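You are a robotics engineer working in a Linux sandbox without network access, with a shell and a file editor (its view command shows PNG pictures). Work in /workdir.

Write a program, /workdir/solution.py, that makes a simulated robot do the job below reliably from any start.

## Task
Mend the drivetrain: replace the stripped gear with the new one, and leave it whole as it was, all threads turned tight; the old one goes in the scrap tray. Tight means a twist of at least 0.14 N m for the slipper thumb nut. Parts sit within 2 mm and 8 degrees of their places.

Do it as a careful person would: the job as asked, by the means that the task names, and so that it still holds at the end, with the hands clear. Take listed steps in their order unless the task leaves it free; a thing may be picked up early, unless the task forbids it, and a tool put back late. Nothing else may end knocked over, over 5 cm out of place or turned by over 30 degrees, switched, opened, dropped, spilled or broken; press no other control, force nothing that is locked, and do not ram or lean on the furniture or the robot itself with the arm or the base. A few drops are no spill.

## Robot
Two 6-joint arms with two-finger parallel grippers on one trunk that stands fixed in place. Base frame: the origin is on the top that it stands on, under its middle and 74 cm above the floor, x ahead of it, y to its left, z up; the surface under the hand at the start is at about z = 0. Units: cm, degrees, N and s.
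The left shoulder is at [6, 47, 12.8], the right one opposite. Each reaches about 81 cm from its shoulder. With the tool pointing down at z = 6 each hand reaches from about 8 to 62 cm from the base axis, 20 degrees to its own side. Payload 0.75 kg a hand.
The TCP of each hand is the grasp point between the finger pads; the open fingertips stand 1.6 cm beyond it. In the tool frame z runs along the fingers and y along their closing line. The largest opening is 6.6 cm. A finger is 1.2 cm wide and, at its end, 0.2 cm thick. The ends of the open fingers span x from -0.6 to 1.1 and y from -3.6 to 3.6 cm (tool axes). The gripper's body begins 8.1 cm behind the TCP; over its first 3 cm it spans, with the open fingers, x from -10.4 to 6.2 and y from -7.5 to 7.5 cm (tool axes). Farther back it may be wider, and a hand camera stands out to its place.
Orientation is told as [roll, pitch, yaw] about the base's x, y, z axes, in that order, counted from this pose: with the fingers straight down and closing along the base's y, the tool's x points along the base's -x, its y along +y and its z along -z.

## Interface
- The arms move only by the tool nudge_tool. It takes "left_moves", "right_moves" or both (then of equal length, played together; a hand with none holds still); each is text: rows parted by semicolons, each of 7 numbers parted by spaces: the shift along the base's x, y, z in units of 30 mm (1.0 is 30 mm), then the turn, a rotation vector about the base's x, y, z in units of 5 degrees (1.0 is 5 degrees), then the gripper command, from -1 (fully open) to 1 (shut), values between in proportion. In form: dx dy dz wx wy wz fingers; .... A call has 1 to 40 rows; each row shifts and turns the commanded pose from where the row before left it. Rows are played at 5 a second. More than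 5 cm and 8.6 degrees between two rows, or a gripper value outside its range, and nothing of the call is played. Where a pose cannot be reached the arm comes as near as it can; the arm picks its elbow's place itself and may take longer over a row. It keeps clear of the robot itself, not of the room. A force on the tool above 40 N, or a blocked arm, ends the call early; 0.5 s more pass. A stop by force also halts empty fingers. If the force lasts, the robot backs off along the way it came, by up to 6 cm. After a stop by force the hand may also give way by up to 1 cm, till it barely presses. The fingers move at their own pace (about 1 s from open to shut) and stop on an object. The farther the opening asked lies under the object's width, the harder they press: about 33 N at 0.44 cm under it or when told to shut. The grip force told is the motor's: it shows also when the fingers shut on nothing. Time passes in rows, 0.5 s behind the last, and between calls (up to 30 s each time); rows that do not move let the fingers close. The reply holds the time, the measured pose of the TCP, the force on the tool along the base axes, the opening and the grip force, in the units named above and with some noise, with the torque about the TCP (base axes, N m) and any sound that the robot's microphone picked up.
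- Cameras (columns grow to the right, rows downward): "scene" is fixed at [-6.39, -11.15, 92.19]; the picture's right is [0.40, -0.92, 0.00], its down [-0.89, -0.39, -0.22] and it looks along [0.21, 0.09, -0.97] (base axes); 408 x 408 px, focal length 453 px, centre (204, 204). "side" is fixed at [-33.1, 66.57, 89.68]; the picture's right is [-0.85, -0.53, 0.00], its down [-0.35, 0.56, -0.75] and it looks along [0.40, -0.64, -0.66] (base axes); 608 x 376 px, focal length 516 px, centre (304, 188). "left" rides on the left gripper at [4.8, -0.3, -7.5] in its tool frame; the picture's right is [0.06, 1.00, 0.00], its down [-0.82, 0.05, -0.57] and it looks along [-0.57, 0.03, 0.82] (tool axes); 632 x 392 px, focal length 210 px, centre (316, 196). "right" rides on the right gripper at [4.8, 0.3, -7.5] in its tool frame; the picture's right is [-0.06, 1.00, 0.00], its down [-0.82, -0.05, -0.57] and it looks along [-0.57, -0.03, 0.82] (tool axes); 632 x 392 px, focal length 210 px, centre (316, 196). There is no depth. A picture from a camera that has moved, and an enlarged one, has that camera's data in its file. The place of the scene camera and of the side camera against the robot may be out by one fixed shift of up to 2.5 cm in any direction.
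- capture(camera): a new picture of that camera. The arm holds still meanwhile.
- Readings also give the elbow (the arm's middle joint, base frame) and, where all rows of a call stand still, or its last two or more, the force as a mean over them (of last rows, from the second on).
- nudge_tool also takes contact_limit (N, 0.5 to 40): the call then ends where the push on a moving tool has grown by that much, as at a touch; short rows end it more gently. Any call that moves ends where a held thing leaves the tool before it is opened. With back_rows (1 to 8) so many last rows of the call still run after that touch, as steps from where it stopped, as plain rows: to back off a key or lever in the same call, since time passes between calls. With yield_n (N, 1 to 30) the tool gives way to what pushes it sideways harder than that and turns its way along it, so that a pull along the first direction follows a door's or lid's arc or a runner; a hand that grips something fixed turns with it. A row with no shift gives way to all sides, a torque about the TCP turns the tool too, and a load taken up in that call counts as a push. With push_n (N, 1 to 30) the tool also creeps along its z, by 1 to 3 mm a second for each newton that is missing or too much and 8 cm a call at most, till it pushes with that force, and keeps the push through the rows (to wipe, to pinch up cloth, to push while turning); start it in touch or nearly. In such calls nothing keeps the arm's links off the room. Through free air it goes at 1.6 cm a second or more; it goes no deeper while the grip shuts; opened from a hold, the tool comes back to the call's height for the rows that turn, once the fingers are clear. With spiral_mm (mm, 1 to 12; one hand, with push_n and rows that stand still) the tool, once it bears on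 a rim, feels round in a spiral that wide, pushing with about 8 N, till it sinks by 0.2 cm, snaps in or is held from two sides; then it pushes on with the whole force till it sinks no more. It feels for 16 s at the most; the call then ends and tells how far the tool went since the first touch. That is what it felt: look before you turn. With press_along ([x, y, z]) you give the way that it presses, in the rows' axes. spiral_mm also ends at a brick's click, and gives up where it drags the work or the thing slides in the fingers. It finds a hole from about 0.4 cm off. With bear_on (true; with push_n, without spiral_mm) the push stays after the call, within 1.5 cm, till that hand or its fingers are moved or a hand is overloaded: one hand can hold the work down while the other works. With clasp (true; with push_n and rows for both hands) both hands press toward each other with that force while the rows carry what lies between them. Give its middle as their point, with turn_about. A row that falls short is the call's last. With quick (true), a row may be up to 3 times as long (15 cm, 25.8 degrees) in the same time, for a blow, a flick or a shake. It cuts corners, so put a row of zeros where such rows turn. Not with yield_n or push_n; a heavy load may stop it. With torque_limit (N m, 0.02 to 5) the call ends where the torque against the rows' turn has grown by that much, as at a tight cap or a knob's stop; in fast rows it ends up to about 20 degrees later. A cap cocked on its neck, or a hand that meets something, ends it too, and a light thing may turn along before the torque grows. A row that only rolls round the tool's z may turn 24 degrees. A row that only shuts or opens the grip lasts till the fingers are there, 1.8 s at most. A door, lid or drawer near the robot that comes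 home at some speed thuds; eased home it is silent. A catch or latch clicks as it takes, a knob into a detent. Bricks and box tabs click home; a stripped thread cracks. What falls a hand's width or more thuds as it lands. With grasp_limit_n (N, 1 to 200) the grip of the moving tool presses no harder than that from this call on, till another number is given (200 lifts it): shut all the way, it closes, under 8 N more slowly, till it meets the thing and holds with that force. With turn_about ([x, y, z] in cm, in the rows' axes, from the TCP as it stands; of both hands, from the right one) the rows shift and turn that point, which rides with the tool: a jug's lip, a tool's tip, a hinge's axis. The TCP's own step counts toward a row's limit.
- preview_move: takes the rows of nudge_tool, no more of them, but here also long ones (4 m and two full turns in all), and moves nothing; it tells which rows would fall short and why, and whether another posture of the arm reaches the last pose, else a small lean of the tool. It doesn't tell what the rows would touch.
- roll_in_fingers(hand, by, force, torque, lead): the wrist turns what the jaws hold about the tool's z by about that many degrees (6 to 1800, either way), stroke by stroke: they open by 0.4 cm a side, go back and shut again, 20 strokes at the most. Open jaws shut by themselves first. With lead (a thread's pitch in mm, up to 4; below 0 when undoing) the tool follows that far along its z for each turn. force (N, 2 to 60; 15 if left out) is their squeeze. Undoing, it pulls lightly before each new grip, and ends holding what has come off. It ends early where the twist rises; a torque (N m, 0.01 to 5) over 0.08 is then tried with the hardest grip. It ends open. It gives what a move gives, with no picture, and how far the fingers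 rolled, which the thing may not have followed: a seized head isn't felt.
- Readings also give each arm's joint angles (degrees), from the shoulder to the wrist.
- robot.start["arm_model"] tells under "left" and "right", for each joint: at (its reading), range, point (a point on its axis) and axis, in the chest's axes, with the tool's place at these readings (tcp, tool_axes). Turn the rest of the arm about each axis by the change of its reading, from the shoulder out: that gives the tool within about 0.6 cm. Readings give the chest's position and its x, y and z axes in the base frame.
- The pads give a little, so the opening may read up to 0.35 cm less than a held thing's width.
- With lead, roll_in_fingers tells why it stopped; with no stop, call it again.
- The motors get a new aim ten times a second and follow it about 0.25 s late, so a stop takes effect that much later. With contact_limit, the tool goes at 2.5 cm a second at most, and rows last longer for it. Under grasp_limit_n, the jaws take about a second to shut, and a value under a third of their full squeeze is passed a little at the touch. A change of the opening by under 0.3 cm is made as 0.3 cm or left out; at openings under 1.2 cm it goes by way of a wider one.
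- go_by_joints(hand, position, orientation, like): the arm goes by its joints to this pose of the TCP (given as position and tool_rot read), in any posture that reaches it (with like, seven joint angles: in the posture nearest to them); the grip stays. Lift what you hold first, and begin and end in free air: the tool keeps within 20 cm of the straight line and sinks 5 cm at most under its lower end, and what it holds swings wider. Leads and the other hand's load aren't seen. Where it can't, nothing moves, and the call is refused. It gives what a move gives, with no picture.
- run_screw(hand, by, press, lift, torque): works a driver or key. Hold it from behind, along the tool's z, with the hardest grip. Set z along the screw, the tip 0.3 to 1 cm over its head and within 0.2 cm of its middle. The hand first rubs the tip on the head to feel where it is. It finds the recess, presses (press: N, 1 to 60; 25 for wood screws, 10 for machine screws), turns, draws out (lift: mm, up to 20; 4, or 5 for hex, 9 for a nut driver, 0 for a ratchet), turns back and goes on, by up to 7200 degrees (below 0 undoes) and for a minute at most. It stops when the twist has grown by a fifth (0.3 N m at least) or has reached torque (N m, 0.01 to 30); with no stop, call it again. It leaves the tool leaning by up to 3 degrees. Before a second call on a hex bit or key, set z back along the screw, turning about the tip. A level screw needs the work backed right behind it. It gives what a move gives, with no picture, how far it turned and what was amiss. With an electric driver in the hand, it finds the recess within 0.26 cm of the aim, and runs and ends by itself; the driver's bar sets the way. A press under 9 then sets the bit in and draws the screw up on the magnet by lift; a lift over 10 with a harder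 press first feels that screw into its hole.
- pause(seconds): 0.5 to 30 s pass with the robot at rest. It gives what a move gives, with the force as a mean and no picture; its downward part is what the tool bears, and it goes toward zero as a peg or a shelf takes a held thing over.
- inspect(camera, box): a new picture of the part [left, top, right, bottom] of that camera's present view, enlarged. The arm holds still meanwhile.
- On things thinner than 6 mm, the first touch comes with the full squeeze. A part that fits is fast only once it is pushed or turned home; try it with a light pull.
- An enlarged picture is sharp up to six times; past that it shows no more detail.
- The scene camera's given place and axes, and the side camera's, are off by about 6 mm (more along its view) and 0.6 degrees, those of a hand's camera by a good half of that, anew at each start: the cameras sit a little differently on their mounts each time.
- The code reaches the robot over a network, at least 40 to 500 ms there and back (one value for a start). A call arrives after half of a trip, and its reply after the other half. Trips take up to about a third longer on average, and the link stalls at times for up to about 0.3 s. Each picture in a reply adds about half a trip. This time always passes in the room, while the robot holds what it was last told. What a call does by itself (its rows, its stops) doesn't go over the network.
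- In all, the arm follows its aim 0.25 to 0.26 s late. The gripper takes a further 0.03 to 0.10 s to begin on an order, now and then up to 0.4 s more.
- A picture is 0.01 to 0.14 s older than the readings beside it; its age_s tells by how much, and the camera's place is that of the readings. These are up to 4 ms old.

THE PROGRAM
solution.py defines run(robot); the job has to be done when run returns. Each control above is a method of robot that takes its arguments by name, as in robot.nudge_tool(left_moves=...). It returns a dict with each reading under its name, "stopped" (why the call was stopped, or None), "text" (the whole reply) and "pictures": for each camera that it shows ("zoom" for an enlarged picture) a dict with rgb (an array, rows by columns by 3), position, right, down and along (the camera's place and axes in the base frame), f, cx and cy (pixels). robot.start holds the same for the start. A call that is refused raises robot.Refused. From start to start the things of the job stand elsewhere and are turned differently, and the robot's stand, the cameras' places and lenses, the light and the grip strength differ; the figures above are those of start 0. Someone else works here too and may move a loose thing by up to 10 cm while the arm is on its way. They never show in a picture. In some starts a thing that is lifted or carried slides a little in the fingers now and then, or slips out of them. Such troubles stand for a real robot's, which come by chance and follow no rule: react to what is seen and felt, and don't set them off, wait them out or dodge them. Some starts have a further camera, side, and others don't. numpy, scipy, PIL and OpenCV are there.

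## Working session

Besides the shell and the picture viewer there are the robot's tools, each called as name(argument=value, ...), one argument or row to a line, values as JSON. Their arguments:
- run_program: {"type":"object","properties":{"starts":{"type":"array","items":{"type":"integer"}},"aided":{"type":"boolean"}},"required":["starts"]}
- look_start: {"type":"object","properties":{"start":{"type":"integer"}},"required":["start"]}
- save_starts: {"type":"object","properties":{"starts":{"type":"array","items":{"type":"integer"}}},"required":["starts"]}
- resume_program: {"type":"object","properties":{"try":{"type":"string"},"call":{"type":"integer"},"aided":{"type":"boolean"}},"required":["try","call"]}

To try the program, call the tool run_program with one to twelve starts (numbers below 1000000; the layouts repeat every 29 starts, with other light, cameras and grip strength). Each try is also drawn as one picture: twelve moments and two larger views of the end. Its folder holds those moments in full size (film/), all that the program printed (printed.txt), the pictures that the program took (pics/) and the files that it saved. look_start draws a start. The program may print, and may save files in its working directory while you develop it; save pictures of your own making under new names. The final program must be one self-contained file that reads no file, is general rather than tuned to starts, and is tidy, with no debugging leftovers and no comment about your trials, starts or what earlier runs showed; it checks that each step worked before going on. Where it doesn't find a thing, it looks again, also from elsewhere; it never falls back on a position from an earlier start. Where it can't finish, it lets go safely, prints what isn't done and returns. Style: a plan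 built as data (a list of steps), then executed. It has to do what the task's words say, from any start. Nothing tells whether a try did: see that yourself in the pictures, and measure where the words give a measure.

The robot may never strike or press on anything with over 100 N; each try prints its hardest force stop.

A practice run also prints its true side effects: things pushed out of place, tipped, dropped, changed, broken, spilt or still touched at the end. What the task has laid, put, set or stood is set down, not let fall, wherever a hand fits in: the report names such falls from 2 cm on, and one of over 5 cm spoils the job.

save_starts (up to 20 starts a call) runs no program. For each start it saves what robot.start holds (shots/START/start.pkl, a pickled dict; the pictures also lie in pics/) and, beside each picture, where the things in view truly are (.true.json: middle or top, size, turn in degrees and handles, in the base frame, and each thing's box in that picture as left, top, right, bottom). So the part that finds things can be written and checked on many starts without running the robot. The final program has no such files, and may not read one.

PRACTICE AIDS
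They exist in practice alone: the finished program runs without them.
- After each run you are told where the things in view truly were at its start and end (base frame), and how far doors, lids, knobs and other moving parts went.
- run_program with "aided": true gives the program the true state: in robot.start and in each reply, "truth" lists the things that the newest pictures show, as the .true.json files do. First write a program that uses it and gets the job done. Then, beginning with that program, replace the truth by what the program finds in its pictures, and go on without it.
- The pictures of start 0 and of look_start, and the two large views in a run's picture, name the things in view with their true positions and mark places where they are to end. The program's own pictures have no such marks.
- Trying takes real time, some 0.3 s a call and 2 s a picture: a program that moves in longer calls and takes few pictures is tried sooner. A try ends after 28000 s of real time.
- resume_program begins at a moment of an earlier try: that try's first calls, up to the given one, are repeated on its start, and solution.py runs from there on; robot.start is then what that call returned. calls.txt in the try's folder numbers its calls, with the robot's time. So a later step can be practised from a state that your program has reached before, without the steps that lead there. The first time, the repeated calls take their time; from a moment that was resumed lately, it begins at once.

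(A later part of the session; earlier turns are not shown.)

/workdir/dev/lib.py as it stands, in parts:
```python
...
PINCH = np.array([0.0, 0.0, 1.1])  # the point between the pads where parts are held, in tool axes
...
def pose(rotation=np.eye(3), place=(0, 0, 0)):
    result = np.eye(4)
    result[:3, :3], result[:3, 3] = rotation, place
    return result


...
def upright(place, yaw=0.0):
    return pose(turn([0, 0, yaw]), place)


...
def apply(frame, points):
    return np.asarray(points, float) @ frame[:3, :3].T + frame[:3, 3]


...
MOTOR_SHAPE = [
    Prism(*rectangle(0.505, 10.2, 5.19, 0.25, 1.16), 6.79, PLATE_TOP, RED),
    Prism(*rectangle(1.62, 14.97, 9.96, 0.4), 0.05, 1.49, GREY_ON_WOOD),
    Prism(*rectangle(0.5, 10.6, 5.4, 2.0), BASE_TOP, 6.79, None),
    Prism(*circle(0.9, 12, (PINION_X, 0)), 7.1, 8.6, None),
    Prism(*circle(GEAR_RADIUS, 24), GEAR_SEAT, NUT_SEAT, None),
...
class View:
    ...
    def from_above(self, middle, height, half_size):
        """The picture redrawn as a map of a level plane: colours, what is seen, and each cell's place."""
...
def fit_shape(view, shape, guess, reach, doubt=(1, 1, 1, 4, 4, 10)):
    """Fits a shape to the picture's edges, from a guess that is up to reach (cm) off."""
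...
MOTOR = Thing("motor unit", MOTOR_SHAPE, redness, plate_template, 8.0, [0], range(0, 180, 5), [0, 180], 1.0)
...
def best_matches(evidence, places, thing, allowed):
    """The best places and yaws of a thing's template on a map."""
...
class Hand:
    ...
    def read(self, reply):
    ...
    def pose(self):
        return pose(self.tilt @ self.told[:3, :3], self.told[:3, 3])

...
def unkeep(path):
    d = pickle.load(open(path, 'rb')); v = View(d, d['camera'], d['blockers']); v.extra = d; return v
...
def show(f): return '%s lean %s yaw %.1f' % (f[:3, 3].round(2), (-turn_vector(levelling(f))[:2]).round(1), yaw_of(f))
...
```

```bash
cd /workdir; cat src/50_handling.py src/60_job.py src/70_plan.py
```

```text
# ----------------------------------------------------------------------------------------- handling

TRAVEL = 13.5  # the height at which a held part clears the motor unit
LOOKOUTS = [(21, 4, 21), (22, 20, 22), (27, 12, 23), (27, 32, 20), (15, 16, 22), (24, 42, 20)]  # y to the hand's side
REST = (22, 32, 22)
LEANS = range(0, 38, 4)  # a leaning hand reaches nearer to the trunk
FINE_LEANS = LEANS[5:]  # at these its camera looks nearly straight down on what it holds
YAWS = (20, 50, 80, -10, 110, -40)  # toward the hand's own side, the easiest first
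SQUEEZE = 20  # N
AROUND = (MOTOR, MOTOR_BOX), (TRAY, TRAY_BOX)
SLIDES = [(0, 0, 0), (0.6, 0, 0), (-0.6, 0, 0), (0, 0, 0.6), (1.2, 0, 0), (-1.2, 0, 0)]  # of a part in the fingers

Grip = namedtuple("Grip", "place yaw lean")


def gap_for(part):
    return min(WIDEST, part.width + 2.0)


def pinch_on(part, frame):
    return apply(frame, (0.85 if part is NUT else 0.55) * UP)


class Bench:
    """The two hands, where each thing was last seen, and the ways of finding and handling them."""

    def __init__(self, robot):
        self.robot, self.left, self.right = robot, Hand(robot, "left"), Hand(robot, "right")
        self.hands = self.left, self.right
        self.at = {}

    def clearance(self, points, *others):
        """How far points are from the leaflet and from other (thing, box)."""
        boxes = [(LEAFLET, LEAFLET_BOX), *others]
        return min([9.0] + [distance_to(box, self.at[thing.name], points) for thing, box in boxes if thing.name in self.at])

    def ease(self, hand, grip, *others):
        """Above 0 where the arm reaches a grip with room to spare; at most 0.3."""
        goal = reaching(*grip)
        return min(0.3, hand.room(goal), (self.clearance(apply(goal, HAND_HULL), *others) - 1.5) / 3)

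    def easiest(self, hand, choices, *others):
        """Of several lists of grips, the first grip of the one that suits the arm best and leans least."""
        return max(choices, key=lambda grips: min(self.ease(hand, grips[0], *others), *(
            self.ease(hand, grip) for grip in grips)) - 0.005 * grips[0].lean)[0]

    def travel(self, hand, place, yaw=0.0, lean=None):
        """Rises clear of everything, goes across and comes down; a load is kept upright."""
        if lean is None:
            lean = hand.lean if hand.load else self.easiest(hand, [[Grip(place, yaw, lean)] for lean in FINE_LEANS]).lean
        way = np.linspace([*hand.place[:2], hand.yaw, hand.lean], [*place[:2], yaw, lean], 9)
        if norm(way[0, :2] - way[-1, :2]) > 1.5 or abs(yaw - hand.yaw) > 20:
            height = next((z for z in np.arange(TRAVEL, 24, 2) if all(
                self.clearance(apply(reaching([x, y, z], *turns), HAND_HULL)) > 2 for x, y, *turns in way)), 24)
            if hand.place[2] < height - 1:
                hand.rise(height - hand.place[2], 2.0)
            for x, y, *turns in way[[4, 8] if abs(yaw - hand.yaw) > 120 else [8]]:
                hand.go(reaching([x, y, max(height, place[2])], *turns), 1.0)
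        hand.go(reaching(place, yaw, lean), 1.0)

    def retire(self, hand):
        self.travel(hand, np.array(REST) * [1, hand.sign, 1], 0, 0)

    def is_retired(self, hand):
        return not hand.load and norm(hand.place - np.array(REST) * [1, hand.sign, 1]) < 4

    def plausible(self, thing, places):
        """Where a thing can be: not among the leaflet's pictures, not in the air, not in the motor unit."""
        printed = at_motor = np.zeros(places.shape[:-1], bool)
        if LEAFLET.name in self.at:
            behind, beside, _ = np.moveaxis(apply(inv(self.at[LEAFLET.name]), places), -1, 0)
            printed = (behind > 0) & (abs(beside) < LEAFLET_WIDTH / 2 + behind)
        if MOTOR.name in self.at:
            at_motor = norm(places[..., :2] - self.at[MOTOR.name][:2, 3], axis=-1) < 7
        return ~printed & (~at_motor if thing is TRAY else at_motor | (places[..., 2] < 4))

    def see(self, hand, thing):
        """Looks for a thing from where the hand stands: closely at its last place, then all around."""

        def closely(guess):
            view = hand.look(np.vstack([cloud_of(prism, guess, 1.2) for prism in thing.shape[:2]]))
            return refine(view, thing, guess, 0.6 * thing.reach) or refine(view, thing, guess, 1.4 * thing.reach)

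        fit = closely(self.at[thing.name]) if thing.name in self.at else None
        if not fit:
            fit = detect(hand.look(), thing, hand.place, self.plausible)
            fit = fit and thing.width and closely(fit.pose) or fit
        if fit:
            self.at[thing.name] = hand.level_by(fit.pose) if thing is MOTOR or thing is TRAY else fit.pose
        return fit is not None

    def find(self, hand, thing):
        """Looks for a thing from one lookout after another, the nearest to its last place first."""
        lookouts = list(np.array(LOOKOUTS) * [1, hand.sign, 1])
        if thing.name in self.at:
            lookouts.sort(key=lambda place: norm(place[:2] - self.at[thing.name][:2, 3]))
        for place in lookouts:
            self.travel(hand, place)
            if self.see(hand, thing):
                return self.at[thing.name]
        raise Trouble(f"the {thing.name} is not to be seen")

    def seen_on(self, hand, part, base):
        """A part's place in the axes of the motor unit or the tray, from a new look at both."""
        if not self.see(hand, base):
            self.find(hand, base)
        if not self.see(hand, part):
            self.find(hand, part)
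            self.see(hand, base)
        return apply(inv(self.at[base.name]), self.at[part.name][:3, 3])

    def approach(self, hand, thing, grip_on, stages):
        """Comes down over a thing by (height, tolerance) stages, and anew whenever it has moved.

        grip_on gives the grip for the thing's pose; the stages' heights count from that grip.
        The first look is from the side if a held gear would hide the thing.
        """
        if thing.name not in self.at:
            self.find(hand, thing)
        aside = 5.0 if hand.load and hand.load.thing is not NUT else 0.0
        for _ in range(5):
            place, yaw, lean = grip_on(self.at[thing.name])
            above = place[2] - self.at[thing.name][2, 3]
            self.travel(hand, apply(upright([*place[:2], TRAVEL], yaw), (aside, 0, 0)), yaw, lean)
            for height, within in [(None, 2.0)] + stages:
                before = self.at[thing.name][:3, 3]
                if height is not None:
                    hand.go(reaching(before + (above + height) * UP, yaw, lean), within)
                if not self.see(hand, thing):
                    self.find(hand, thing)
                    break
                if norm(self.at[thing.name][:2, 3] - before[:2]) > max(within, 0.7):
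                    break
            else:
                return self.at[thing.name]
        raise Trouble(f"the {thing.name} does not stay in place")

    def grasp(self, hand, part, frame, squeeze=SQUEEZE):
        hand.set_gap(0, grasp_limit_n=squeeze)
        if abs(hand.gap - part.width) > 0.4:
            hand.set_gap(gap_for(part))
            raise Trouble(f"the fingers missed the {part.name}")
        hand.load = Load(part, inv(hand.pose) @ frame)

    def check_load(self, hand):
        """Measures how the held part sits in the fingers; gives whether it could be made out."""
        part, seat = hand.load
        if not hand.holding:
            raise Trouble(f"the {part.name} has slipped from the fingers")
        view = hand.look(cloud_of(part.shape[0], hand.pose @ seat, 1.4))
        view.blockers = []
        fits = (refine(view, part, hand.pose @ shifted(seat, slide), 0.4) for slide in SLIDES)
        fit = next(filter(None, fits), None)
        if fit:
            hand.load = Load(part, inv(hand.pose) @ fit.pose)
        return fit is not None

    def pick(self, hand, part, grip_on):
        """Takes a loose part from above, unless the hand holds it already."""
        if not hand.load:
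            hand.set_gap(gap_for(part))
            self.grasp(hand, part, self.approach(hand, part, grip_on, [(4, 0.4), (1.5, 0.12), (0, 0.08)]))
            hand.rise(1.5)
            self.check_load(hand)

    def let_go(self, hand, gap=None):
        part, seat = hand.load
        self.at[part.name], hand.load = hand.pose @ seat, None
        hand.set_gap(gap or gap_for(part))

    def set_down(self, hand, place):
        """Stands the held part on a surface, and rises clear."""
        margin = 1.0 if self.check_load(hand) else 2.5
        part, seat = hand.load
        above = upright(place + margin * UP, yaw_of(hand.pose @ seat)) @ inv(seat)
        hand.go(above, 0.5)
        if not hand.sink(above, margin + 2.0, relief=0.3):
            raise Trouble(f"nothing bears the {part.name}")
        self.let_go(hand, part.width + 0.9)
        hand.rise(3.0, 0.75)

    def put_aside(self, hand):
        """Stands the held part on a bare piece of the bench."""
        part = hand.load.thing
        for lookout in np.array([(24, 30, 19), (20, 18, 22)]) * [1, hand.sign, 1]:
            self.travel(hand, lookout, 0, 0)
            spots = [(spot, room) for spot, room in bare_spots(hand.look(), lookout) if room > part.width / 2 + 1.5][:40]
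            if spots:
                grips = [(Grip(spot + UP, yaw * hand.sign, hand.lean), room) for spot, room in spots for yaw in YAWS]
                grip = max(grips, key=lambda choice: self.ease(hand, choice[0], *AROUND) + 0.05 * min(choice[1], 5))[0]
                self.travel(hand, [*grip.place[:2], 7], grip.yaw)
                return self.set_down(hand, np.r_[grip.place[:2], 0.3])
        raise Trouble(f"there is no room for the {part.name}")


# ------------------------------------------------------------------------------------------ the job

TURNING_HEIGHT = NUT_SEAT + 1.15  # the nut is pinched no lower, so that the fingertips clear the gear
LIGHT_GRIP, FIRM_GRIP = 3, 30  # N; the light one lifts the nut, but slides off before it lifts the motor unit
TIGHT = 0.18  # N m; what the job asks for, and a margin for the noise of the reading
OFFSETS = [(0, 0), (0, 0)] + [tuple(0.12 * normal) for normal in circle(1, 6)[1]]  # aims at a fit, in turn

Stroke = namedtuple("Stroke", "lean first last")  # the hand's lean on the nut, and its least and greatest yaw


def gear_yaws(hand, motor):
    """The yaws at which both fingers on the fitted gear stay clear of the pinion, the clearest first."""
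    yaws = [wrapped(yaw_of(motor) + half + off) for off in (0, -12, 12, -24, 24, -36, 36) for half in (0, 180)]
    return [yaw for yaw in yaws if abs(yaw - 30 * hand.sign) < 90]


def sits_at(place, height, within):
    """Whether a place in the motor unit's axes is on the shaft at that height."""
    return norm(place[:2]) < 0.4 and abs(place[2] - height) < within


class Repair(Bench):
    """The job's actions and checks.  An action can be begun anew from wherever a mishap has left the parts."""

    def __init__(self, robot):
        super().__init__(robot)
        self.stroke = None
        self.undone = 0.0  # turns of the nut from its seat, as the hand has counted them
        self.idle = []  # (yaw, twist) as read while the nut ran free
        self.gear_moved = self.threaded = self.tight = False

    @property
    def motor(self):
        return self.at[MOTOR.name]

    # Getting ready

    def seat_cameras(self):
        for hand in self.hands:
            if not hand.camera_seated:
                self.travel(hand, (18, 22 * hand.sign, 23), (15 * len(hand.pictures) - 60) * hand.sign, 0)
                hand.pictures.append(self.robot.capture(camera=hand.side)["pictures"][hand.side])
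                self.retire(hand)
                hand.seat_camera()

    def cameras_are_seated(self):
        return all(hand.camera_seated for hand in self.hands)

    def survey(self):
        """Finds the motor unit, the tray, and the leaflet that stands close behind them."""
        hand, overview = self.right, self.robot.capture(camera="scene")["pictures"]["scene"]
        self.find(hand, MOTOR)
        if not self.see(hand, TRAY):
            self.find(hand, TRAY)
        self.travel(hand, (26, -4, 24), 0, 0)
        near, within = self.motor[:2, 3] + (17, 0), (10, 20)
        for view in View(overview, told_camera(overview)), hand.look():
            leaflet = find_leaflet(view, near, within)
            if leaflet is not None:
                self.at[LEAFLET.name], near, within = leaflet, leaflet[:2, 3], (4, 3)

    def things_are_found(self):
        return MOTOR.name in self.at and TRAY.name in self.at

    # Turning the nut

    def plan_stroke(self, motor):
        """A long turn of the right hand on the nut, at no more lean than that needs."""
        strokes, place = [], apply(motor, TURNING_HEIGHT * UP)
        for lean in FINE_LEANS:
            eases = {yaw: self.ease(self.right, Grip(place, yaw, lean)) for yaw in range(-90, 31, 5)}
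            for least in (0.0, -0.4, -0.8):
                runs = [list(run) for easy, run in groupby(eases, lambda yaw: eases[yaw] > least) if easy]
                yaws = max(runs, key=len, default=[0])
                strokes.append((min(yaws[-1] - yaws[0], 85) - lean + 70 * least, Stroke(lean, yaws[0], yaws[-1])))
        self.stroke = max(strokes)[1]
        if self.stroke.last - self.stroke.first < 30:
            raise Trouble("the nut is out of reach")
        return self.stroke

    def nut_grip(self, motor, end):
        stroke = self.plan_stroke(motor)
        return Grip(apply(motor, TURNING_HEIGHT * UP), getattr(stroke, end), stroke.lean)

    def grip_fitted_nut(self, end, squeeze):
        """Grips the nut on the stud, with the hand at one end of its stroke."""
        hand = self.right
        near = self.stroke and norm(hand.place - apply(self.motor, NUT_SEAT * UP)) < 4
        if near:
            hand.twist(getattr(self.stroke, end) - hand.yaw)
        if not (near and self.see(hand, MOTOR) and norm(self.motor[:2, 3] - hand.place[:2]) < 1.0):
            hand.set_gap(gap_for(NUT))
            self.approach(hand, MOTOR, lambda motor: self.nut_grip(motor, end), [(1.8, 0.15)])
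        hand.go(reaching(apply(self.motor, TURNING_HEIGHT * UP), getattr(self.stroke, end), self.stroke.lean), 0.15)
        height = NUT_SEAT + PITCH * np.clip(self.undone, 0, THREAD_TURNS)
        self.grasp(hand, NUT, self.motor @ pose(place=height * UP), squeeze)

    def turn_nut(self, yaw, dip=0.15):
        """Turns the gripped nut till the hand has that yaw, dipping so much in a stroke; gives whether it got there."""
        start = self.right.yaw
        stopped = self.right.twist(yaw - start, dip * abs(yaw - start) / (self.stroke.last - self.stroke.first))
        self.undone += (self.right.yaw - start) / 360
        return not stopped

    def nut_comes_away(self):
        """Lifts the hand with a light grip: a free nut comes along, one on its thread stays behind."""
        hand = self.right
        hand.set_gap(0, grasp_limit_n=LIGHT_GRIP)
        clear = hand.place[2] + NUT_HEIGHT + 0.4
        for height in (2.0, 0.7, 0.7, 0.7):
            if hand.holding and hand.place[2] < clear:
                hand.rise(height, 0.35)
        if hand.holding and hand.place[2] >= clear:
            hand.set_gap(0, grasp_limit_n=SQUEEZE)
            if hand.holding:
                return True
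        self.let_go(hand)
        self.at[NUT.name] = self.motor @ pose(place=(NUT_SEAT + PITCH * THREAD_TURNS) * UP)
        return False

    # Taking apart

    def unscrew_nut(self):
        """Undoes the nut stroke by stroke.  Held by the nut, the hand also learns how its readings drift."""
        if self.undone > THREAD_TURNS - 1 and self.nut_is_off():
            return
        hand, limit, drifts = self.right, self.undone + 1.5 * THREAD_TURNS, []
        while self.undone < limit:
            self.grip_fitted_nut("first", FIRM_GRIP if self.undone < 0.5 else SQUEEZE)
            place, yaw = hand.place, hand.yaw
            if self.turn_nut(self.stroke.last):
                drifts.append((hand.place - place) / (hand.yaw - yaw))
                hand.drift = np.median(drifts, 0)
            if self.undone < THREAD_TURNS - 1:
                self.let_go(hand)
            elif self.nut_comes_away():
                return

    def nut_is_off(self):
        if self.right.load:
            return self.check_load(self.right)
        return not sits_at(self.seen_on(self.right, NUT, MOTOR), STUD_TOP, 1.0)

    def pick_nut(self):
        hand, lean = self.right, self.plan_stroke(self.motor).lean
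        self.pick(hand, NUT, lambda nut: self.easiest(
            hand, [[Grip(pinch_on(NUT, nut), -yaw, lean)] for yaw in YAWS], *AROUND))

    def set_nut_aside(self):
        if self.right.load or not self.nut_lies_aside():
            self.pick_nut()
            self.put_aside(self.right)

    def nut_lies_aside(self):
        if not self.see(self.right, NUT):
            self.find(self.right, NUT)
        return self.clearance([self.at[NUT.name][:3, 3]], *AROUND) > 2 and self.at[NUT.name][2, 3] < 2

    def lift_old_gear(self):
        hand, tray = self.right, apply(self.at[TRAY.name], UP)
        if self.gear_moved and self.old_gear_is_off():
            return

        def grip_on(motor):
            place = pinch_on(OLD_GEAR, motor) + GEAR_SEAT * UP
            return self.easiest(hand, [[Grip(place, yaw, lean), Grip(tray, -YAWS[0], lean)]
                                       for yaw in gear_yaws(hand, motor) for lean in LEANS])

        hand.set_gap(WIDEST)
        self.approach(hand, MOTOR, grip_on, [(2.5, 0.2), (0, 0.15)])
        self.grasp(hand, OLD_GEAR, self.motor @ pose(place=GEAR_SEAT * UP))
        self.gear_moved = True
        hand.rise(2.4, 0.25)

    def old_gear_is_off(self):
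        if self.right.load:
            return self.check_load(self.right) and self.height_on_shaft(self.right)[1] > STUD_TOP
        return not sits_at(self.seen_on(self.right, OLD_GEAR, MOTOR), GEAR_SEAT, 0.8)

    def scrap_old_gear(self):
        hand = self.right
        self.pick(hand, OLD_GEAR, lambda gear: self.easiest(
            hand, [[Grip(pinch_on(OLD_GEAR, gear), -yaw, lean)] for yaw in YAWS for lean in LEANS[3:]], *AROUND))
        tray = self.approach(hand, TRAY, lambda tray: self.easiest(
            hand, [[Grip(apply(tray, UP), -yaw, hand.lean)] for yaw in YAWS]), [(7, 0.6)])
        self.set_down(hand, apply(tray, TRAY_FLOOR * UP) + hand.pose[:3, 2] * [2, 2, 0])
        hand.rise(TRAVEL - hand.place[2], 2.0)

    def old_gear_is_in_tray(self):
        place = self.seen_on(self.right, OLD_GEAR, TRAY)
        return abs(place[:2]).max() < 4.5 and place[2] < TRAY_FLOOR + 1.0

    # Putting together

    def over_shaft(self, hand, height, offset):
        """The hand's pose with the held part on the shaft's axis at that height, a bore square to the hub."""
        part, seat = hand.load
        yaw = yaw_of(hand.pose @ seat)
        yaw += 0 if part is NUT else wrapped(yaw_of(self.motor) - yaw, 60)
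        return upright(apply(self.motor, (*offset, height)), yaw) @ inv(seat)

    def height_on_shaft(self, hand, offset=(0, 0)):
        """How far the held part's underside is beside the shaft's axis, and how high."""
        place = apply(inv(self.motor), (hand.pose @ hand.load.seat)[:3, 3])
        return norm(place[:2] - offset), place[2]

    def centre_on_shaft(self, hand, height, within, offset=(0, 0)):
        """Steers the held part onto the shaft's axis till a new look finds it that close."""
        for _ in range(4):
            hand.go(self.over_shaft(hand, height, offset), 0.8 * within, 0.5)
            if not (self.check_load(hand) and self.see(hand, MOTOR)):
                raise Trouble(f"the {hand.load.thing.name} and the motor unit do not both show")
            beside, reached = self.height_on_shaft(hand, offset)
            if beside < within and abs(reached - height) < 0.25:
                break
        return self.over_shaft(hand, height, offset)

    def pick_new_gear(self):
        """Takes the new gear so that its bore will be square to the hub with the fingers clear of the pinion."""
        hand = self.left

        def grip_on(gear):
            offset, shaft = wrapped(yaw_of(gear) - yaw_of(self.motor), 60), apply(self.motor, NUT_SEAT * UP)
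            return self.easiest(hand, [
                [Grip(pinch_on(NEW_GEAR, gear), yaw + offset + sixth, lean), Grip(shaft, yaw, lean)]
                for yaw in gear_yaws(hand, self.motor) for lean in FINE_LEANS for sixth in (0, -60, 60)], *AROUND)

        self.pick(hand, NEW_GEAR, grip_on)

    def fit_new_gear(self):
        hand = self.left
        self.retire(self.right)
        self.find(hand, MOTOR)
        if NEW_GEAR.name in self.at and self.new_gear_is_seated():
            return
        self.pick_new_gear()
        bore = yaw_of(hand.pose @ hand.load.seat) - hand.yaw

        def grip_on(motor):
            yaws = [wrapped(yaw_of(motor) - bore + sixth) for sixth in range(0, 360, 60)]
            clear = sorted((yaw for yaw in yaws if abs(wrapped(yaw - yaw_of(motor), 180)) < 45), key=abs)
            return self.easiest(hand, [[Grip(apply(motor, NUT_SEAT * UP), yaw, hand.lean)] for yaw in clear])

        self.approach(hand, MOTOR, grip_on, [])
        self.check_load(hand)
        hand.go(self.over_shaft(hand, STUD_TOP + 2.0, (0, 0)), 0.5)
        self.centre_on_shaft(hand, STUD_TOP + 0.7, 0.15)
        for offset in OFFSETS:
            hand.sink(self.centre_on_shaft(hand, BOSS_TOP + 0.45, 0.06, offset), 2.0, relief=0.15)
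            self.check_load(hand)
            if self.height_on_shaft(hand)[1] < GEAR_SEAT + 0.4:
                self.let_go(hand)
                return hand.rise(3.0, 0.75)
        raise Trouble("the new gear does not go onto the hub")

    def new_gear_is_seated(self):
        return sits_at(self.seen_on(self.left, NEW_GEAR, MOTOR), GEAR_SEAT, 0.3)

    def start_nut(self):
        hand = self.right
        self.retire(self.left)
        if not self.nut_rests_on_stud():
            self.pick_nut()
            self.approach(hand, MOTOR, lambda motor: self.nut_grip(motor, "last")._replace(lean=hand.lean), [])
            self.check_load(hand)
        for offset in OFFSETS:
            if hand.load:
                self.centre_on_shaft(hand, STUD_TOP + 0.9, 0.15)
                hand.sink(self.centre_on_shaft(hand, STUD_TOP + 0.45, 0.06, offset), 1.0, relief=0.0)
            else:
                self.grip_fitted_nut("last", SQUEEZE)
            self.undone = THREAD_TURNS
            self.turn_nut(self.stroke.first, dip=0.3)
            self.threaded = not self.nut_comes_away()
            if self.threaded:
                return
            hand.twist(self.stroke.last - hand.yaw)
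        raise Trouble("the nut does not catch its thread")

    def nut_rests_on_stud(self):
        last_seen = apply(inv(self.motor), self.at[NUT.name][:3, 3])
        return norm(last_seen[:2]) < 2 and sits_at(self.seen_on(self.right, NUT, MOTOR), STUD_TOP - 0.2, 0.5)

    def nut_is_threaded(self):
        return self.threaded and self.nut_rests_on_stud()

    def tighten_nut(self):
        """Turns the nut down by steps, till the twist has grown well above that of the idle turns."""
        hand, strain, limit = self.right, 0.0, min(self.undone, 0) - 2
        self.tight = False
        while self.undone > limit and not self.tight:
            near = self.undone < 0.6
            self.grip_fitted_nut("last", FIRM_GRIP if near else SQUEEZE)
            usual = np.polyfit(*np.transpose(self.idle), 2) if len(self.idle) > 12 else None
            count = int(np.ceil((self.stroke.last - self.stroke.first) / (8 if near else 30)))
            for yaw in np.linspace(self.stroke.last, self.stroke.first, count + 1)[1:]:
                turned, twist = self.turn_nut(yaw), hand.reply["right_moment"][2]
                excess = 0.0 if usual is None else twist - np.polyval(usual, yaw)
                strain = max(0.0, 0.85 * strain + excess - 0.08)
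                self.tight = strain > 0.35 and excess > TIGHT
                if self.tight or not turned:
                    break
                if not near:
                    self.idle.append((yaw, twist))
            self.let_go(hand)
        hand.rise(3.0)

    def nut_is_tight(self):
        return self.tight and sits_at(self.seen_on(self.right, NUT, MOTOR), NUT_SEAT, 0.2)

    # Ending, and mishaps

    def clear_hands(self):
        for hand in self.hands:
            if not self.is_retired(hand):
                self.retire(hand)

    def hands_are_clear(self):
        return all(map(self.is_retired, self.hands))

    def empty_hands(self):
        """Leaves a held part on the shaft if it is on it, else on the bench, and lifts the hands clear."""
        for hand in self.hands:
            if hand.load:
                beside, height = self.height_on_shaft(hand)
                on_shaft = beside < 0.5 and height < (STUD_TOP + 0.1 if hand.load.thing is NUT else GEAR_SEAT + 0.4)
                if hand.holding and not on_shaft:
                    self.put_aside(hand)
                else:
                    self.let_go(hand)
            if hand.place[2] < TRAVEL - 1:
                hand.rise(TRAVEL - hand.place[2], 1.0)


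# ----------------------------------------------------------------------------------------- the plan

Step = namedtuple("Step", "aim action check")

PLAN = [
    Step("find where the cameras sit on the hands", Repair.seat_cameras, Repair.cameras_are_seated),
    Step("find the motor unit and the scrap tray", Repair.survey, Repair.things_are_found),
    Step("unscrew the thumb nut", Repair.unscrew_nut, Repair.nut_is_off),
    Step("set the nut aside", Repair.set_nut_aside, Repair.nut_lies_aside),
    Step("lift the stripped gear off", Repair.lift_old_gear, Repair.old_gear_is_off),
    Step("put the stripped gear in the scrap tray", Repair.scrap_old_gear, Repair.old_gear_is_in_tray),
    Step("fit the new gear", Repair.fit_new_gear, Repair.new_gear_is_seated),
    Step("start the nut on its thread", Repair.start_nut, Repair.nut_is_threaded),
    Step("turn the nut tight", Repair.tighten_nut, Repair.nut_is_tight),
    Step("take the hands clear", Repair.clear_hands, Repair.hands_are_clear),
]
ATTEMPTS = 4


def attempt(job, action, check=lambda job: True):
    """Runs an action and its check; gives what went wrong, or None."""
    try:
        action(job)
        return None if check(job) else "the check did not bear it out"
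    except (Trouble, job.robot.Refused) as trouble:
        return str(trouble)


def carry_out(job, step):
    for _ in range(ATTEMPTS):
        mishap = attempt(job, step.action, step.check)
        if mishap is None:
            return True
        print(f"Trying to {step.aim}: {mishap}.")
        attempt(job, Repair.empty_hands)
    return False


def run(robot):
    job = Repair(robot)
    for index, step in enumerate(PLAN):
        if not carry_out(job, step):
            attempt(job, Repair.empty_hands)
            attempt(job, Repair.clear_hands)
            print("Not done:", "; ".join(left.aim for left in PLAN[index:]) + ".")
            return
        print(f"Done: {step.aim}.")
```

```bash
cd /workdir; ls runs/036_start17 | head -30; head -40 runs/036_start17/printed.txt | cut -c1-200; grep -n -B14 -A10 '!! c250' runs/036_start17/printed.txt | cut -c1-220
```

```text
calls.txt
clear_hands.state
film
film.png
fit_new_gear.state
lift_old_gear.state
pics
printed.txt
scrap_old_gear.state
seat_cameras.state
set_nut_aside.state
solution.py
start_nut.state
survey.state
tighten_nut.state
unscrew_nut.state
v001_rw.jpg
v001_rw.pkl
v002_rw.jpg
v002_rw.pkl
v003_rw.jpg
v003_rw.pkl
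v004_rw.jpg
v004_rw.pkl
v005_rw.jpg
v005_rw.pkl
v006_rw.jpg
v006_rw.pkl
v007_rw.jpg
v007_rw.pkl
   go l [18.  22.  24.1] in 1.0 n 1  [ 0.01 -0.02 -0.35  0.21 -0.78 -0.1 ]
   go l [22.  32.  23.1] in 1.0 n 1  [-0.07 -0.02 -0.07 -0.2   0.8   0.4 ]
   go r [ 18.  -22.   24.1] in 1.0 n 1  [-0.03  0.25 -0.58 -0.5  -0.92  0.1 ]
   go r [ 22.  -32.   23.1] in 1.0 n 1  [ 0.11  0.04 -0.06  0.5   0.4  -0.3 ]
===== seat_cameras c8 t9 mot[18.0, 0.8, 4.5] y-89 t0 sli[18.0, 2.4, 9.2] y-89 t0 str[18.0, 2.4, 8.0] y-89 t0 new[17.3, 23.0, 1.9] y-72 t0
   go r [21.4 -4.  22. ] in 1.0 n 2  [-0.02 -0.05 -0.03  0.    0.    0.  ]
  see v001 r motor unit NONE tilt [0. 0.]
   go r [ 22.4 -20.   23. ] in 1.0 n 1  [-0.03 -0.1  -0.72 -0.75 -0.2  -0.03]
  see v002 r motor unit NONE tilt [0. 0.]
   go r [ 27.4 -12.   24. ] in 1.0 n 1  [-0.09 -0.07  0.63  0.19 -0.1  -0.27]
  see v003 r motor unit NONE tilt [0. 0.]
   go r [ 27.4 -32.   21. ] in 1.0 n 1  [ 0.26  0.02 -0.66 -0.19 -0.3   0.27]
  see v004 r motor unit NONE tilt [0. 0.]
   go r [ 15.4 -16.   23. ] in 1.0 n 1  [ 0.17  0.03  0.57  0.94  0.2  -0.64]
  see v005 r motor unit NONE tilt [0. 0.]
   go r [ 24.4 -42.   21. ] in 1.0 n 1  [-0.01 -0.54 -0.54 -0.75  0.4   0.27]
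  see v006 r motor unit NONE tilt [0. 0.]
Trying to find the motor unit and the scrap tray: the motor unit is not to be seen.
   go r [21.4 -4.  22. ] in 1.0 n 1  [ 0.12  0.4   0.74  1.03 -0.5  -0.18]
  see v007 r motor unit [17.74  3.87 -0.38] lean [-0.  0.] yaw -91.5 share 0.97 186 tilt [-1.3  2.7]
  see v008 r scrap tray [ 14.45 -18.89  -0.24] lean [ 0. -0.] yaw 83.1 share 1.00 115 tilt [-2.9  2.5]
   go r [26.  -4.  25.1] in 1.0 n 1  [ 0.1  -0.09 -0.02  0.64 -0.26 -0.6 ]
===== survey c28 t38 
LEAFLET [30.25 -2.75  0.  ] lean [-0. -0.] yaw 4.0
c29 t40 gap r [25.918 -3.876 24.11 ] yaw 0.6 lean 0.1 J1 65.6 F [ 3.  6. -1.] Mz -0.02 gap 3.99 
  stroke (20, -75, 5)
   go r [17.8  3.5 14.5] in 1.0 n 1  [-0.03  0.62  0.17  3.26  1.78  0.62]
  see v010 r motor unit [17.19  3.72  0.13] lean [-0. -0.] yaw -90.6 share 0.96 186 tilt [-3.2  2.1]
   go r [17.3  3.4 12.6] in 0.15 n 2  [-0.1  -0.04 -0.03 -0.5  -0.46  0.14]
  see v011 r motor unit [17.18  3.65  0.13] lean [ 0. -0.] yaw -90.7 share 0.98 184 tilt [-3.  2.]
   go r [17.3  3.3 10.8] in 0.15 n 1  [ 0.03 -0.01 -0.08  0.31 -0.07 -0.16]
c36 t47 gap r [17.347  3.554  9.614] yaw -74.3 lean 19.6 J1 73.5 F [ 0. -4.  2.] Mz 0.01 gap 1.98 
  grasp nut [-0.14 -0.13 -0.98] lean [ 0. -0.] yaw -16.4 gap 1.98
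c37 t50 twist 79 r [17.301  3.716  9.006] yaw 4.4 lean 19.6 J1 70.2 F [ -8. -19. -12.] Mz -0.13 gap 1.94 sli[18.0, 2.4, 9.2] y-14 t0
c38 t51 gap r [17.321  3.788  9.416] yaw 4.6 lean 21.4 J1 70.2 F [ -5. -15.  -4.] Mz -0.09 gap 4.03 
c39 t54 twist -80 r [17.501  3.527 10.41 ] yaw -75.5 lean 19.0 J1 73.7 F [ 5. 16.  1.] Mz 0.03 gap 4.03 
  see v012 r motor unit [17.2   3.69  0.11] lean [-0.  0.] yaw -90.6 share 1.00 180 tilt [-3.1  2.2]
   go r [17.3  3.3 10.8] in 0.15 n 1  [-0.04  0.13 -0.09 -0.06 -0.04  0.05]
c42 t56 gap r [17.318  3.534  9.796] yaw -75.3 lean 20.0 J1 73.7 F [ 3. 10. -0.] Mz 0.0 gap 2.01 
  grasp nut [-0.18 -0.08 -1.17] lean [ 0. -0.] yaw -15.3 gap 2.01
253-c236 t366 step -0.15 r [ 21.985 -37.91    1.805] yaw -20.1 lean 21.2 J1 15.6 F [2. 2. 3.] Mz 0.03 gap 1.98 sli[22.1, -37.9, 2.3] y-41 t3
254-c237 t367 step -0.15 r [ 21.94  -38.086   1.627] yaw -19.6 lean 21.2 J1 15.1 F [-1.  0.  3.] Mz 0.08 gap 1.98 sli[22.1, -38.1, 2.1] y-41 t3
255-c238 t367 step -0.15 r [ 21.866 -37.998   1.458] yaw -20.0 lean 21.2 J1 15.3 F [-1. -1.  4.] Mz 0.16 gap 1.98 sli[22.0, -38.0, 1.9] y-41 t3
256-c239 t368 step -0.15 r [ 21.908 -37.839   1.308] yaw -20.2 lean 21.2 J1 15.7 F [ 0. -1.  4.] Mz 0.15 gap 1.98 sli[22.1, -37.8, 1.8] y-41 t3
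257-c240 t369 step -0.15 r [ 21.913 -37.88    1.175] yaw -20.1 lean 21.2 J1 15.7 F [ 7.  2. -1.] Mz -0.03 gap 1.98 sli[22.1, -37.9, 1.6] y-41 t3
258-c241 t370 step -0.15 r [ 21.925 -38.083   0.986] yaw -20.0 lean 21.2 J1 14.9 F [-1. -0.  3.] Mz 0.04 gap 1.98 sli[22.1, -38.1, 1.5] y-41 t3
259-c242 t371 step -0.15 r [ 21.812 -37.917   0.946] yaw -19.8 lean 21.2 J1 15.6 F [-0. -1.  5.] Mz 0.17 gap 1.98 sli[22.0, -37.9, 1.4] y-41 t3
260-c243 t372 step -0.15 r [ 21.915 -37.956   0.714] yaw -19.9 lean 21.2 J1 15.8 F [-1. -1.  4.] Mz 0.01 gap 1.98 sli[22.1, -38.0, 1.2] y-41 t3
261-c244 t372 step -0.15 r [ 22.03  -37.887   0.694] yaw -20.0 lean 21.2 J1 15.6 F [1. 0. 6.] Mz 0.16 gap 1.98 sli[22.2, -37.9, 1.2] y-41 t3
262-c245 t373 step -0.15 r [ 22.066 -37.947   0.485] yaw -20.1 lean 21.2 J1 15.4 F [1. 0. 6.] Mz -0.02 gap 1.98 sli[22.2, -38.0, 1.0] y-41 t3
263-c246 t374 step -0.15 r [ 21.817 -38.011   0.278] yaw -20.1 lean 21.2 J1 15.4 F [1. 0. 4.] Mz -0.01 gap 1.98 sli[22.0, -38.0, 0.8] y-41 t3
264-c247 t375 step -0.15 r [ 21.817 -38.014   0.218] yaw -20.3 lean 21.2 J1 15.1 F [ 1. -2. 16.] Mz 0.14 gap 1.98 sli[22.0, -38.0, 0.7] y-41 t2
265-c248 t376 step -0.15 r [ 21.839 -37.985   0.168] yaw -20.2 lean 21.2 J1 15.2 F [-0. -3. 25.] Mz 0.03 gap 1.98 sli[22.0, -38.0, 0.7] y-42 t1
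266-c249 t376 step -0.15 r [ 21.851 -37.994   0.117] yaw -20.2 lean 21.2 J1 15.2 F [-6. -6. 33.] Mz 0.08 gap 1.98 sli[22.0, -38.0, 0.7] y-41 t1
267:  !! c250 stopped in row 1 (right hand): the force on the tool passed its limit at 45 N (the readings are from after the stop); the commanded pose is now the measured one None []
268-c250 t377 step -0.15 r [ 21.86  -38.008   0.157] yaw -20.4 lean 21.2 J1 15.3 F [2. 1. 3.] Mz -0.01 gap 1.98 sli[22.0, -38.0, 0.7] y-42 t1
269-c250 t377 sank True in 15 r [ 21.86  -38.008   0.157] yaw -20.4 lean 21.2 J1 15.3 F [2. 1. 3.] Mz -0.01 gap 1.98 
270-c251 t379 gap r [ 21.902 -37.766   0.228] yaw -20.5 lean 21.6 J1 15.3 F [0. 2. 3.] Mz 0.05 gap 2.93 sli[22.0, -38.0, 0.7] y-42 t0
271-c252 t380 rise 3.00 r [ 21.901 -38.084   3.177] yaw -20.1 lean 21.5 J1 15.0 F [ 0.  0. -7.] Mz -0.11 gap 2.96 
272-  see v042 r nut [ 21.87 -38.11  -0.46] lean [-0.8  1. ] yaw -35.9 share 1.00 68 tilt [0.2 3.7]
273-===== set_nut_aside c253 t380 
274-c254 t382 gap r [ 21.959 -38.065   3.274] yaw -20.2 lean 21.1 J1 15.1 F [ 2.  1. -5.] Mz -0.06 gap 6.57 
275-  grip [17.2  3.7  8.2] -55 20 ease 0.30
276-c255 t384 rise 10.23 r [ 22.116 -38.017  13.105] yaw -20.0 lean 21.2 J1 15.2 F [ 1. -0. -7.] Mz -0.09 gap 6.57 
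277-   go r [17.4  3.4 14.5] in 1.0 n 2  [-0.04 -0.12 -0.06  0.4   0.15  0.36]
```

```bash
cd /workdir; cat dev/dbg.py dev/e.py dev/build.sh; ls runs | tail -30
```

```text
import pickle, sys, time, traceback
np.set_printoptions(suppress=True, linewidth=200, precision=3)
_N = [0]; CALLS = [0]; VERBOSE = [1]; LAST = {}
def truth(reply, name):
    return next((t for t in reply.get('truth', []) if t['name'] == name), None)
def keep(view, tag, **extra):
    _N[0] += 1
    d = dict(rgb=view.rgb.astype(np.uint8), f=view.f, cx=view.centre[0], cy=view.centre[1], camera=view.camera, blockers=view.blockers, **extra)
    pickle.dump(d, open('v%03d_%s.pkl' % (_N[0], tag), 'wb'))
    cv2.imwrite('v%03d_%s.jpg' % (_N[0], tag), d['rgb'][..., ::-1])
    return view
def unkeep(path):
    d = pickle.load(open(path, 'rb')); v = View(d, d['camera'], d['blockers']); v.extra = d; return v
def overlay(view, shape, frame, k=1.5, im=None):
    im = cv2.resize(view.rgb.astype(np.uint8), None, fx=k, fy=k, interpolation=cv2.INTER_CUBIC) if im is None else im
    m = match_outline(view, shape, frame, 3.0)
    if m:
        pts, edges, nor, met = m; uv = view.project(apply(frame, pts)); e = ((uv - edges) * nor).sum(1)
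        for u, o, r in zip(uv, met, e):
            cv2.circle(im, tuple(np.clip(u * k, -9999, 9999).astype(int).tolist()), 1, (0, 255, 0) if o and abs(r) < 1.2 else (255, 255, 0) if o else (255, 0, 255), -1)
    return im
def show(f): return '%s lean %s yaw %.1f' % (f[:3, 3].round(2), (-turn_vector(levelling(f))[:2]).round(1), yaw_of(f))
NAMES = ['motor unit', 'slipper thumb nut', 'stripped gear', 'new gear']
SHOWN = {}
def truths(names=NAMES):
    out = []
    for n in names:
        t = truth(LAST, n)
        if t:
            s = '%s%s y%.0f t%s' % (n[:3], t['centre'], t['yaw'], t['tilt'])
            if SHOWN.get(n) != s: out.append(s)
            SHOWN[n] = s
    return ' '.join(out)
class Spy:
    def __init__(self, robot): self._r, self.start, self.Refused = robot, robot.start, robot.Refused
    def __getattr__(self, name):
        def call(**k):
            r = getattr(self._r, name)(**k); CALLS[0] += 1; LAST.update(r)
            if r.get('stopped') or r.get('sound') or 'out of reach' in r.get('text', '') or 'sound' in r.get('text', ''):
                print('  !! c%d' % CALLS[0], r.get('stopped'), r.get('sound'), [l[:200] for l in r['text'].split('\n') if 'reach' in l or 'sound' in l])
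            return r
        return call
def stamp(): return 'c%d t%.0f' % (CALLS[0], LAST.get('time_s', 0))
def brief(h, tag=''):
    r = h.reply
    print(stamp(), tag, h.side[0], h.place, 'yaw %.1f lean %.1f J1 %.1f' % (h.yaw, h.lean, h.joints[0]), 'F', np.round(r[h.side + '_ft_force']), 'Mz', r[h.side + '_moment'][2], 'gap', h.gap, truths())
def wrap(cls, name, after):
    old = getattr(cls, name)
    def new(self, *a, **k):
        c0 = CALLS[0]; out = old(self, *a, **k); after(self, a, k, out, CALLS[0] - c0); return out
    setattr(cls, name, new)
def instrument():
    global refine, detect
    wrap(Hand, 'look', lambda h, a, k, v, n: keep(v, h.side[0] + ('z' if a else 'w'), tool=h.pose, truth=LAST.get('truth'), gap=h.gap))
    wrap(Hand, 'go', lambda h, a, k, ok, n: (n and VERBOSE[0]) and print('   go', h.side[0], a[0][:3, 3].round(1), 'in', a[1] if len(a) > 1 else 1, 'n', n, '' if ok else 'FAILED', h.error_to(a[0]).round(2)))
    wrap(Hand, 'set_gap', lambda h, a, k, o, n: VERBOSE[0] > 1 and brief(h, 'gap'))
    wrap(Bench, 'see', lambda b, a, k, o, n: print('  see v%03d' % _N[0], a[0].side[0], a[1].name, ('WIDE ' if n > 1 else '') + (show(b.at[a[1].name]) + ' share %.2f %d' % LAST['fit'][1:] if o else 'NONE'), 'tilt', turn_vector(a[0].tilt)[:2].round(1)))
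    wrap(Bench, 'check_load', lambda b, a, k, o, n: print('  load v%03d' % _N[0] if o else '  LOAD NOT SEEN v%03d' % _N[0], a[0].load.thing.name, held(a[0]), 'share %.2f %d' % LAST['fit'][1:], 'gap', a[0].gap, truths()))
    wrap(Bench, 'grasp', lambda b, a, k, o, n: print('  grasp', a[1].name, held(a[0]), 'gap', a[0].gap))
    wrap(Hand, 'sink', lambda h, a, k, o, n: brief(h, 'sank %s in %d' % (o, n)))
    wrap(Hand, 'rise', lambda h, a, k, o, n: VERBOSE[0] and brief(h, 'rise %.2f' % a[0]))
    wrap(Hand, 'advance', lambda h, a, k, o, n: VERBOSE[0] > 1 and sys._getframe(2).f_code.co_name == 'sink' and brief(h, 'step %.2f' % a[0][2]))
    wrap(Hand, 'twist', lambda h, a, k, o, n: VERBOSE[0] and brief(h, 'twist %.0f' % a[0]))
    wrap(Repair, 'nut_comes_away', lambda b, a, k, o, n: print('  COMES AWAY', o, 'undone %.2f' % b.undone))
    wrap(Repair, 'plan_stroke', lambda b, a, k, o, n: print('  stroke', tuple(o)))
    wrap(Bench, 'easiest', lambda b, a, k, o, n: sys._getframe(2).f_code.co_name == 'grip_on' and print('  grip', o.place.round(1), round(o.yaw), round(o.lean), 'ease %.2f' % b.ease(a[0], o, *a[2:])))
    wrap(Bench, 'seen_on', lambda b, a, k, o, n: print('  SEEN', a[1].name, 'on', a[2].name, o))
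    def turned(b, a, k, o, n):
        f = sys._getframe(2)
        if f.f_code.co_name == 'tighten_nut' and f.f_locals['usual'] is not None:
            L = f.f_locals; e = b.right.reply['right_moment'][2] - np.polyval(L['usual'], a[0])
            if L['near'] or e > 0.08 or L['strain'] > 0: print('T %.2f %.0f %.2f %.2f' % (b.undone, a[0], e, L['strain']), b.right.gap)
    wrap(Repair, 'turn_nut', turned)
    old_refine, old_detect = refine, detect
    def refine(*a, **k):
        f = old_refine(*a, **k)
        if f: LAST['fit'] = f
        return f
    def detect(*a, **k):
        f = old_detect(*a, **k)
        if f: LAST['fit'] = f
        return f
def save(job, tag):
    d = {k: v for k, v in job.__dict__.items() if k not in ('left', 'right', 'robot', 'hands')}
    d['stroke'] = job.stroke and tuple(job.stroke)
    for h in (job.left, job.right):
        d[h.side] = {k: v for k, v in h.__dict__.items() if k not in ('robot', 'load')}
        d[h.side]['load'] = h.load and (h.load.thing.name, h.load.seat)
    pickle.dump(dict(job=d, calls=CALLS[0], n=_N[0]), open(tag + '.state', 'wb')); print('=====', tag, stamp(), truths())
def load(robot, path):
    d = pickle.load(open(path, 'rb')); CALLS[0] = d['calls']; job = Repair.__new__(Repair); spy = Spy(robot)
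    for k, v in d['job'].items():
        if k in ('left', 'right'):
            h = Hand.__new__(Hand); h.__dict__.update(v); h.robot = spy
            if h.load: h.load = Load({t.name: t for t in (NUT, NEW_GEAR, OLD_GEAR)}[h.load[0]], h.load[1])
            v = h
        setattr(job, k, Stroke(*v) if k == 'stroke' and v else v)
    job.robot = spy; job.hands = job.left, job.right
    return job
def held(h): return show(pose(turn([0, 0, -h.yaw])) @ shifted(h.pose @ h.load.seat, -h.place))

def steps(job, first=0, last=99):
    try:
        for step in PLAN[first:last]:
            if not carry_out(job, step):
                print('GAVE UP', step.aim); save(job, 'trouble'); attempt(job, Repair.empty_hands); attempt(job, Repair.clear_hands); break
            save(job, step.action.__name__)
            if step.action.__name__ == 'survey': print('LEAFLET', show(job.at['leaflet']) if 'leaflet' in job.at else None)
    except Exception: traceback.print_exc(file=sys.stdout)
    print('.' * 2600)
def cut(s): return s
def resume(robot, path, call):
    job = load(robot, path); CALLS[0] = call; LAST.update(robot.start)
    for h in (job.left, job.right): h.read(robot.start)
    return job
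def run(robot):
    instrument(); VERBOSE[0] = 2
    steps(Repair(Spy(robot)))
#!/bin/bash
# build.sh [experiment.py]: library + debug helpers + experiment -> solution.py ; also dev/lib.py
cd /workdir
cat src/[1-8]*.py dev/dbg.py > dev/lib.py
if [ -n "$1" ]; then cat dev/lib.py "$1" > solution.py; fi
034_start13
034_start14
034_start2
034_start3
034_start4
034_start7
034_start8
034_start9
035_start17
035_start18
035_start19
035_start20
035_start22
035_start23
035_start24
035_start26
035_start27
035_start4
035_start7
035_start9
036_start0
036_start15
036_start17
036_start18
036_start20
036_start21
036_start22
036_start25
036_start26
036_start28
```

```bash
cd /workdir; cat > dev/q.py <<'E'
exec(open('dev/lib.py').read())
import os
d='runs/036_start17/'
ims=[cv2.imread(d+f) for f in ('v001_rw.jpg','v007_rw.jpg','v003_rw.jpg','v005_rw.jpg')]
cv2.imwrite('/tmp/m.png', np.vstack([np.hstack(ims[:2]),np.hstack(ims[2:])]))
for f in ('v001_rw.pkl','v007_rw.pkl'):
    view=unkeep(d+f); thing=MOTOR; middle=apply(view.extra['tool'],PINCH)
    rgb, seen, places = view.from_above(middle, thing.shape[0].high, 20 + thing.size)
    for place,yaw in best_matches(thing.evidence(rgb)*seen, places, thing, seen):
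        for twin in thing.twins:
            guess = upright([*place, 0], yaw + twin)
            guess = guess @ pose(place=(-0.5 * bool(twin), 0, 0))
            g = fit_shape(view, MOTOR_SHAPE[:1] + MOTOR_SHAPE[3:6], guess, 1.2, (2, 2, 2, 1, 1, 10))
            doubt=(1, 1, 1, 4, 4, 10)
            f1=fit_shape(view, thing.shape, g.pose, 1.0, doubt); f2=fit_shape(view, thing.shape, f1.pose, 1/3, doubt)
            print(f, place, yaw, twin, show(g.pose), '%.2f'%g.share, '|', show(f2.pose), '%.2f'%f2.share, f2.count)
E
python3 dev/q.py
```

```text
v001_rw.pkl [ 33.493 -10.707] 90 0 [ 34.43 -10.93  -1.44] lean [-0.5 -0. ] yaw 92.3 0.66 | [ 35.23 -10.    -2.68] lean [ 6.3 -1.5] yaw 94.0 0.48 87
v001_rw.pkl [ 33.493 -10.707] 90 180 [34.42 -9.92 -1.49] lean [-0.5 -0.1] yaw -87.9 0.64 | [34.51 -9.87 -1.68] lean [-0.6 -0.2] yaw -88.2 0.50 92
v001_rw.pkl [ 16.493 -17.707] 170 0 [ 16.2  -18.45  -1.13] lean [-0.1 -0.4] yaw 171.9 0.54 | [ 16.26 -17.15  -1.14] lean [ 7.  -0.5] yaw 172.5 0.38 67
v001_rw.pkl [ 16.493 -17.707] 170 180 [ 15.19 -18.33  -1.14] lean [-0.1 -0.3] yaw -7.9 0.55 | [ 15.24 -17.07  -1.12] lean [ 5.4 -0.1] yaw -7.5 0.43 70
v001_rw.pkl [ 13.743 -14.707] 80 0 [ 14.32 -14.31   1.37] lean [ 0.1 -0.1] yaw 83.4 0.65 | [ 14.63 -12.97   2.77] lean [7.  1.3] yaw 81.9 0.27 56
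v001_rw.pkl [ 13.743 -14.707] 80 180 [ 14.44 -13.3    1.38] lean [ 0.1 -0.1] yaw -96.4 0.63 | [ 14.64 -12.54   2.29] lean [4. 1.] yaw -97.3 0.33 69
v001_rw.pkl [ 16.743 -11.957] 175 0 [ 16.85 -12.27  -1.05] lean [-0.1  0.1] yaw 172.9 0.74 | [ 16.45 -12.33  -1.2 ] lean [-0.2  3.6] yaw 171.9 0.34 58
v001_rw.pkl [ 16.743 -11.957] 175 180 [ 15.85 -12.15  -1.05] lean [-0.1  0.1] yaw -7.1 0.75 | [ 15.85 -12.38  -1.04] lean [-1.9  0. ] yaw -7.1 0.34 56
v007_rw.pkl [ 33.607 -10.652] 90 0 [ 34.27 -10.83  -1.1 ] lean [-0.5 -0.1] yaw 92.2 0.67 | [35.6  -9.98 -2.56] lean [ 6.2 -4.5] yaw 94.1 0.45 81
v007_rw.pkl [ 33.607 -10.652] 90 180 [34.25 -9.82 -1.11] lean [-0.5 -0.2] yaw -88.0 0.68 | [35.13 -9.86 -1.81] lean [-0.5 -4.1] yaw -88.1 0.47 89
v007_rw.pkl [ 16.607 -17.652] 170 0 [ 16.22 -18.54  -1.23] lean [-0.  -0.5] yaw 171.8 0.52 | [ 16.12 -17.2   -1.26] lean [8.  1.1] yaw 171.5 0.38 65
v007_rw.pkl [ 16.607 -17.652] 170 180 [ 15.22 -18.4   -1.24] lean [-0.  -0.4] yaw -7.9 0.54 | [ 15.22 -17.16  -1.2 ] lean [4.9 0.5] yaw -8.0 0.41 64
v007_rw.pkl [ 13.857 -14.652] 80 0 [ 14.34 -14.41   1.21] lean [ 0.1 -0.1] yaw 83.4 0.65 | [ 14.67 -13.05   2.62] lean [7.2 1.1] yaw 81.8 0.27 55
v007_rw.pkl [ 13.857 -14.652] 80 180 [ 14.47 -13.4    1.23] lean [ 0.1 -0.1] yaw -96.3 0.64 | [ 14.73 -12.51   2.24] lean [4.8 0.6] yaw -97.5 0.29 61
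v007_rw.pkl [18.607  3.098] 85 0 [18.48  3.23 -0.3 ] lean [ 0.5 -0.4] yaw 88.5 0.99 | [18.75  3.3  -0.34] lean [ 1.1 -2.8] yaw 88.5 0.58 115
v007_rw.pkl [18.607  3.098] 85 180 [18.52  4.25 -0.3 ] lean [ 0.5 -0.4] yaw -91.6 1.00 | [18.77  4.34 -0.33] lean [ 1.3 -2.7] yaw -91.6 0.97 186
```

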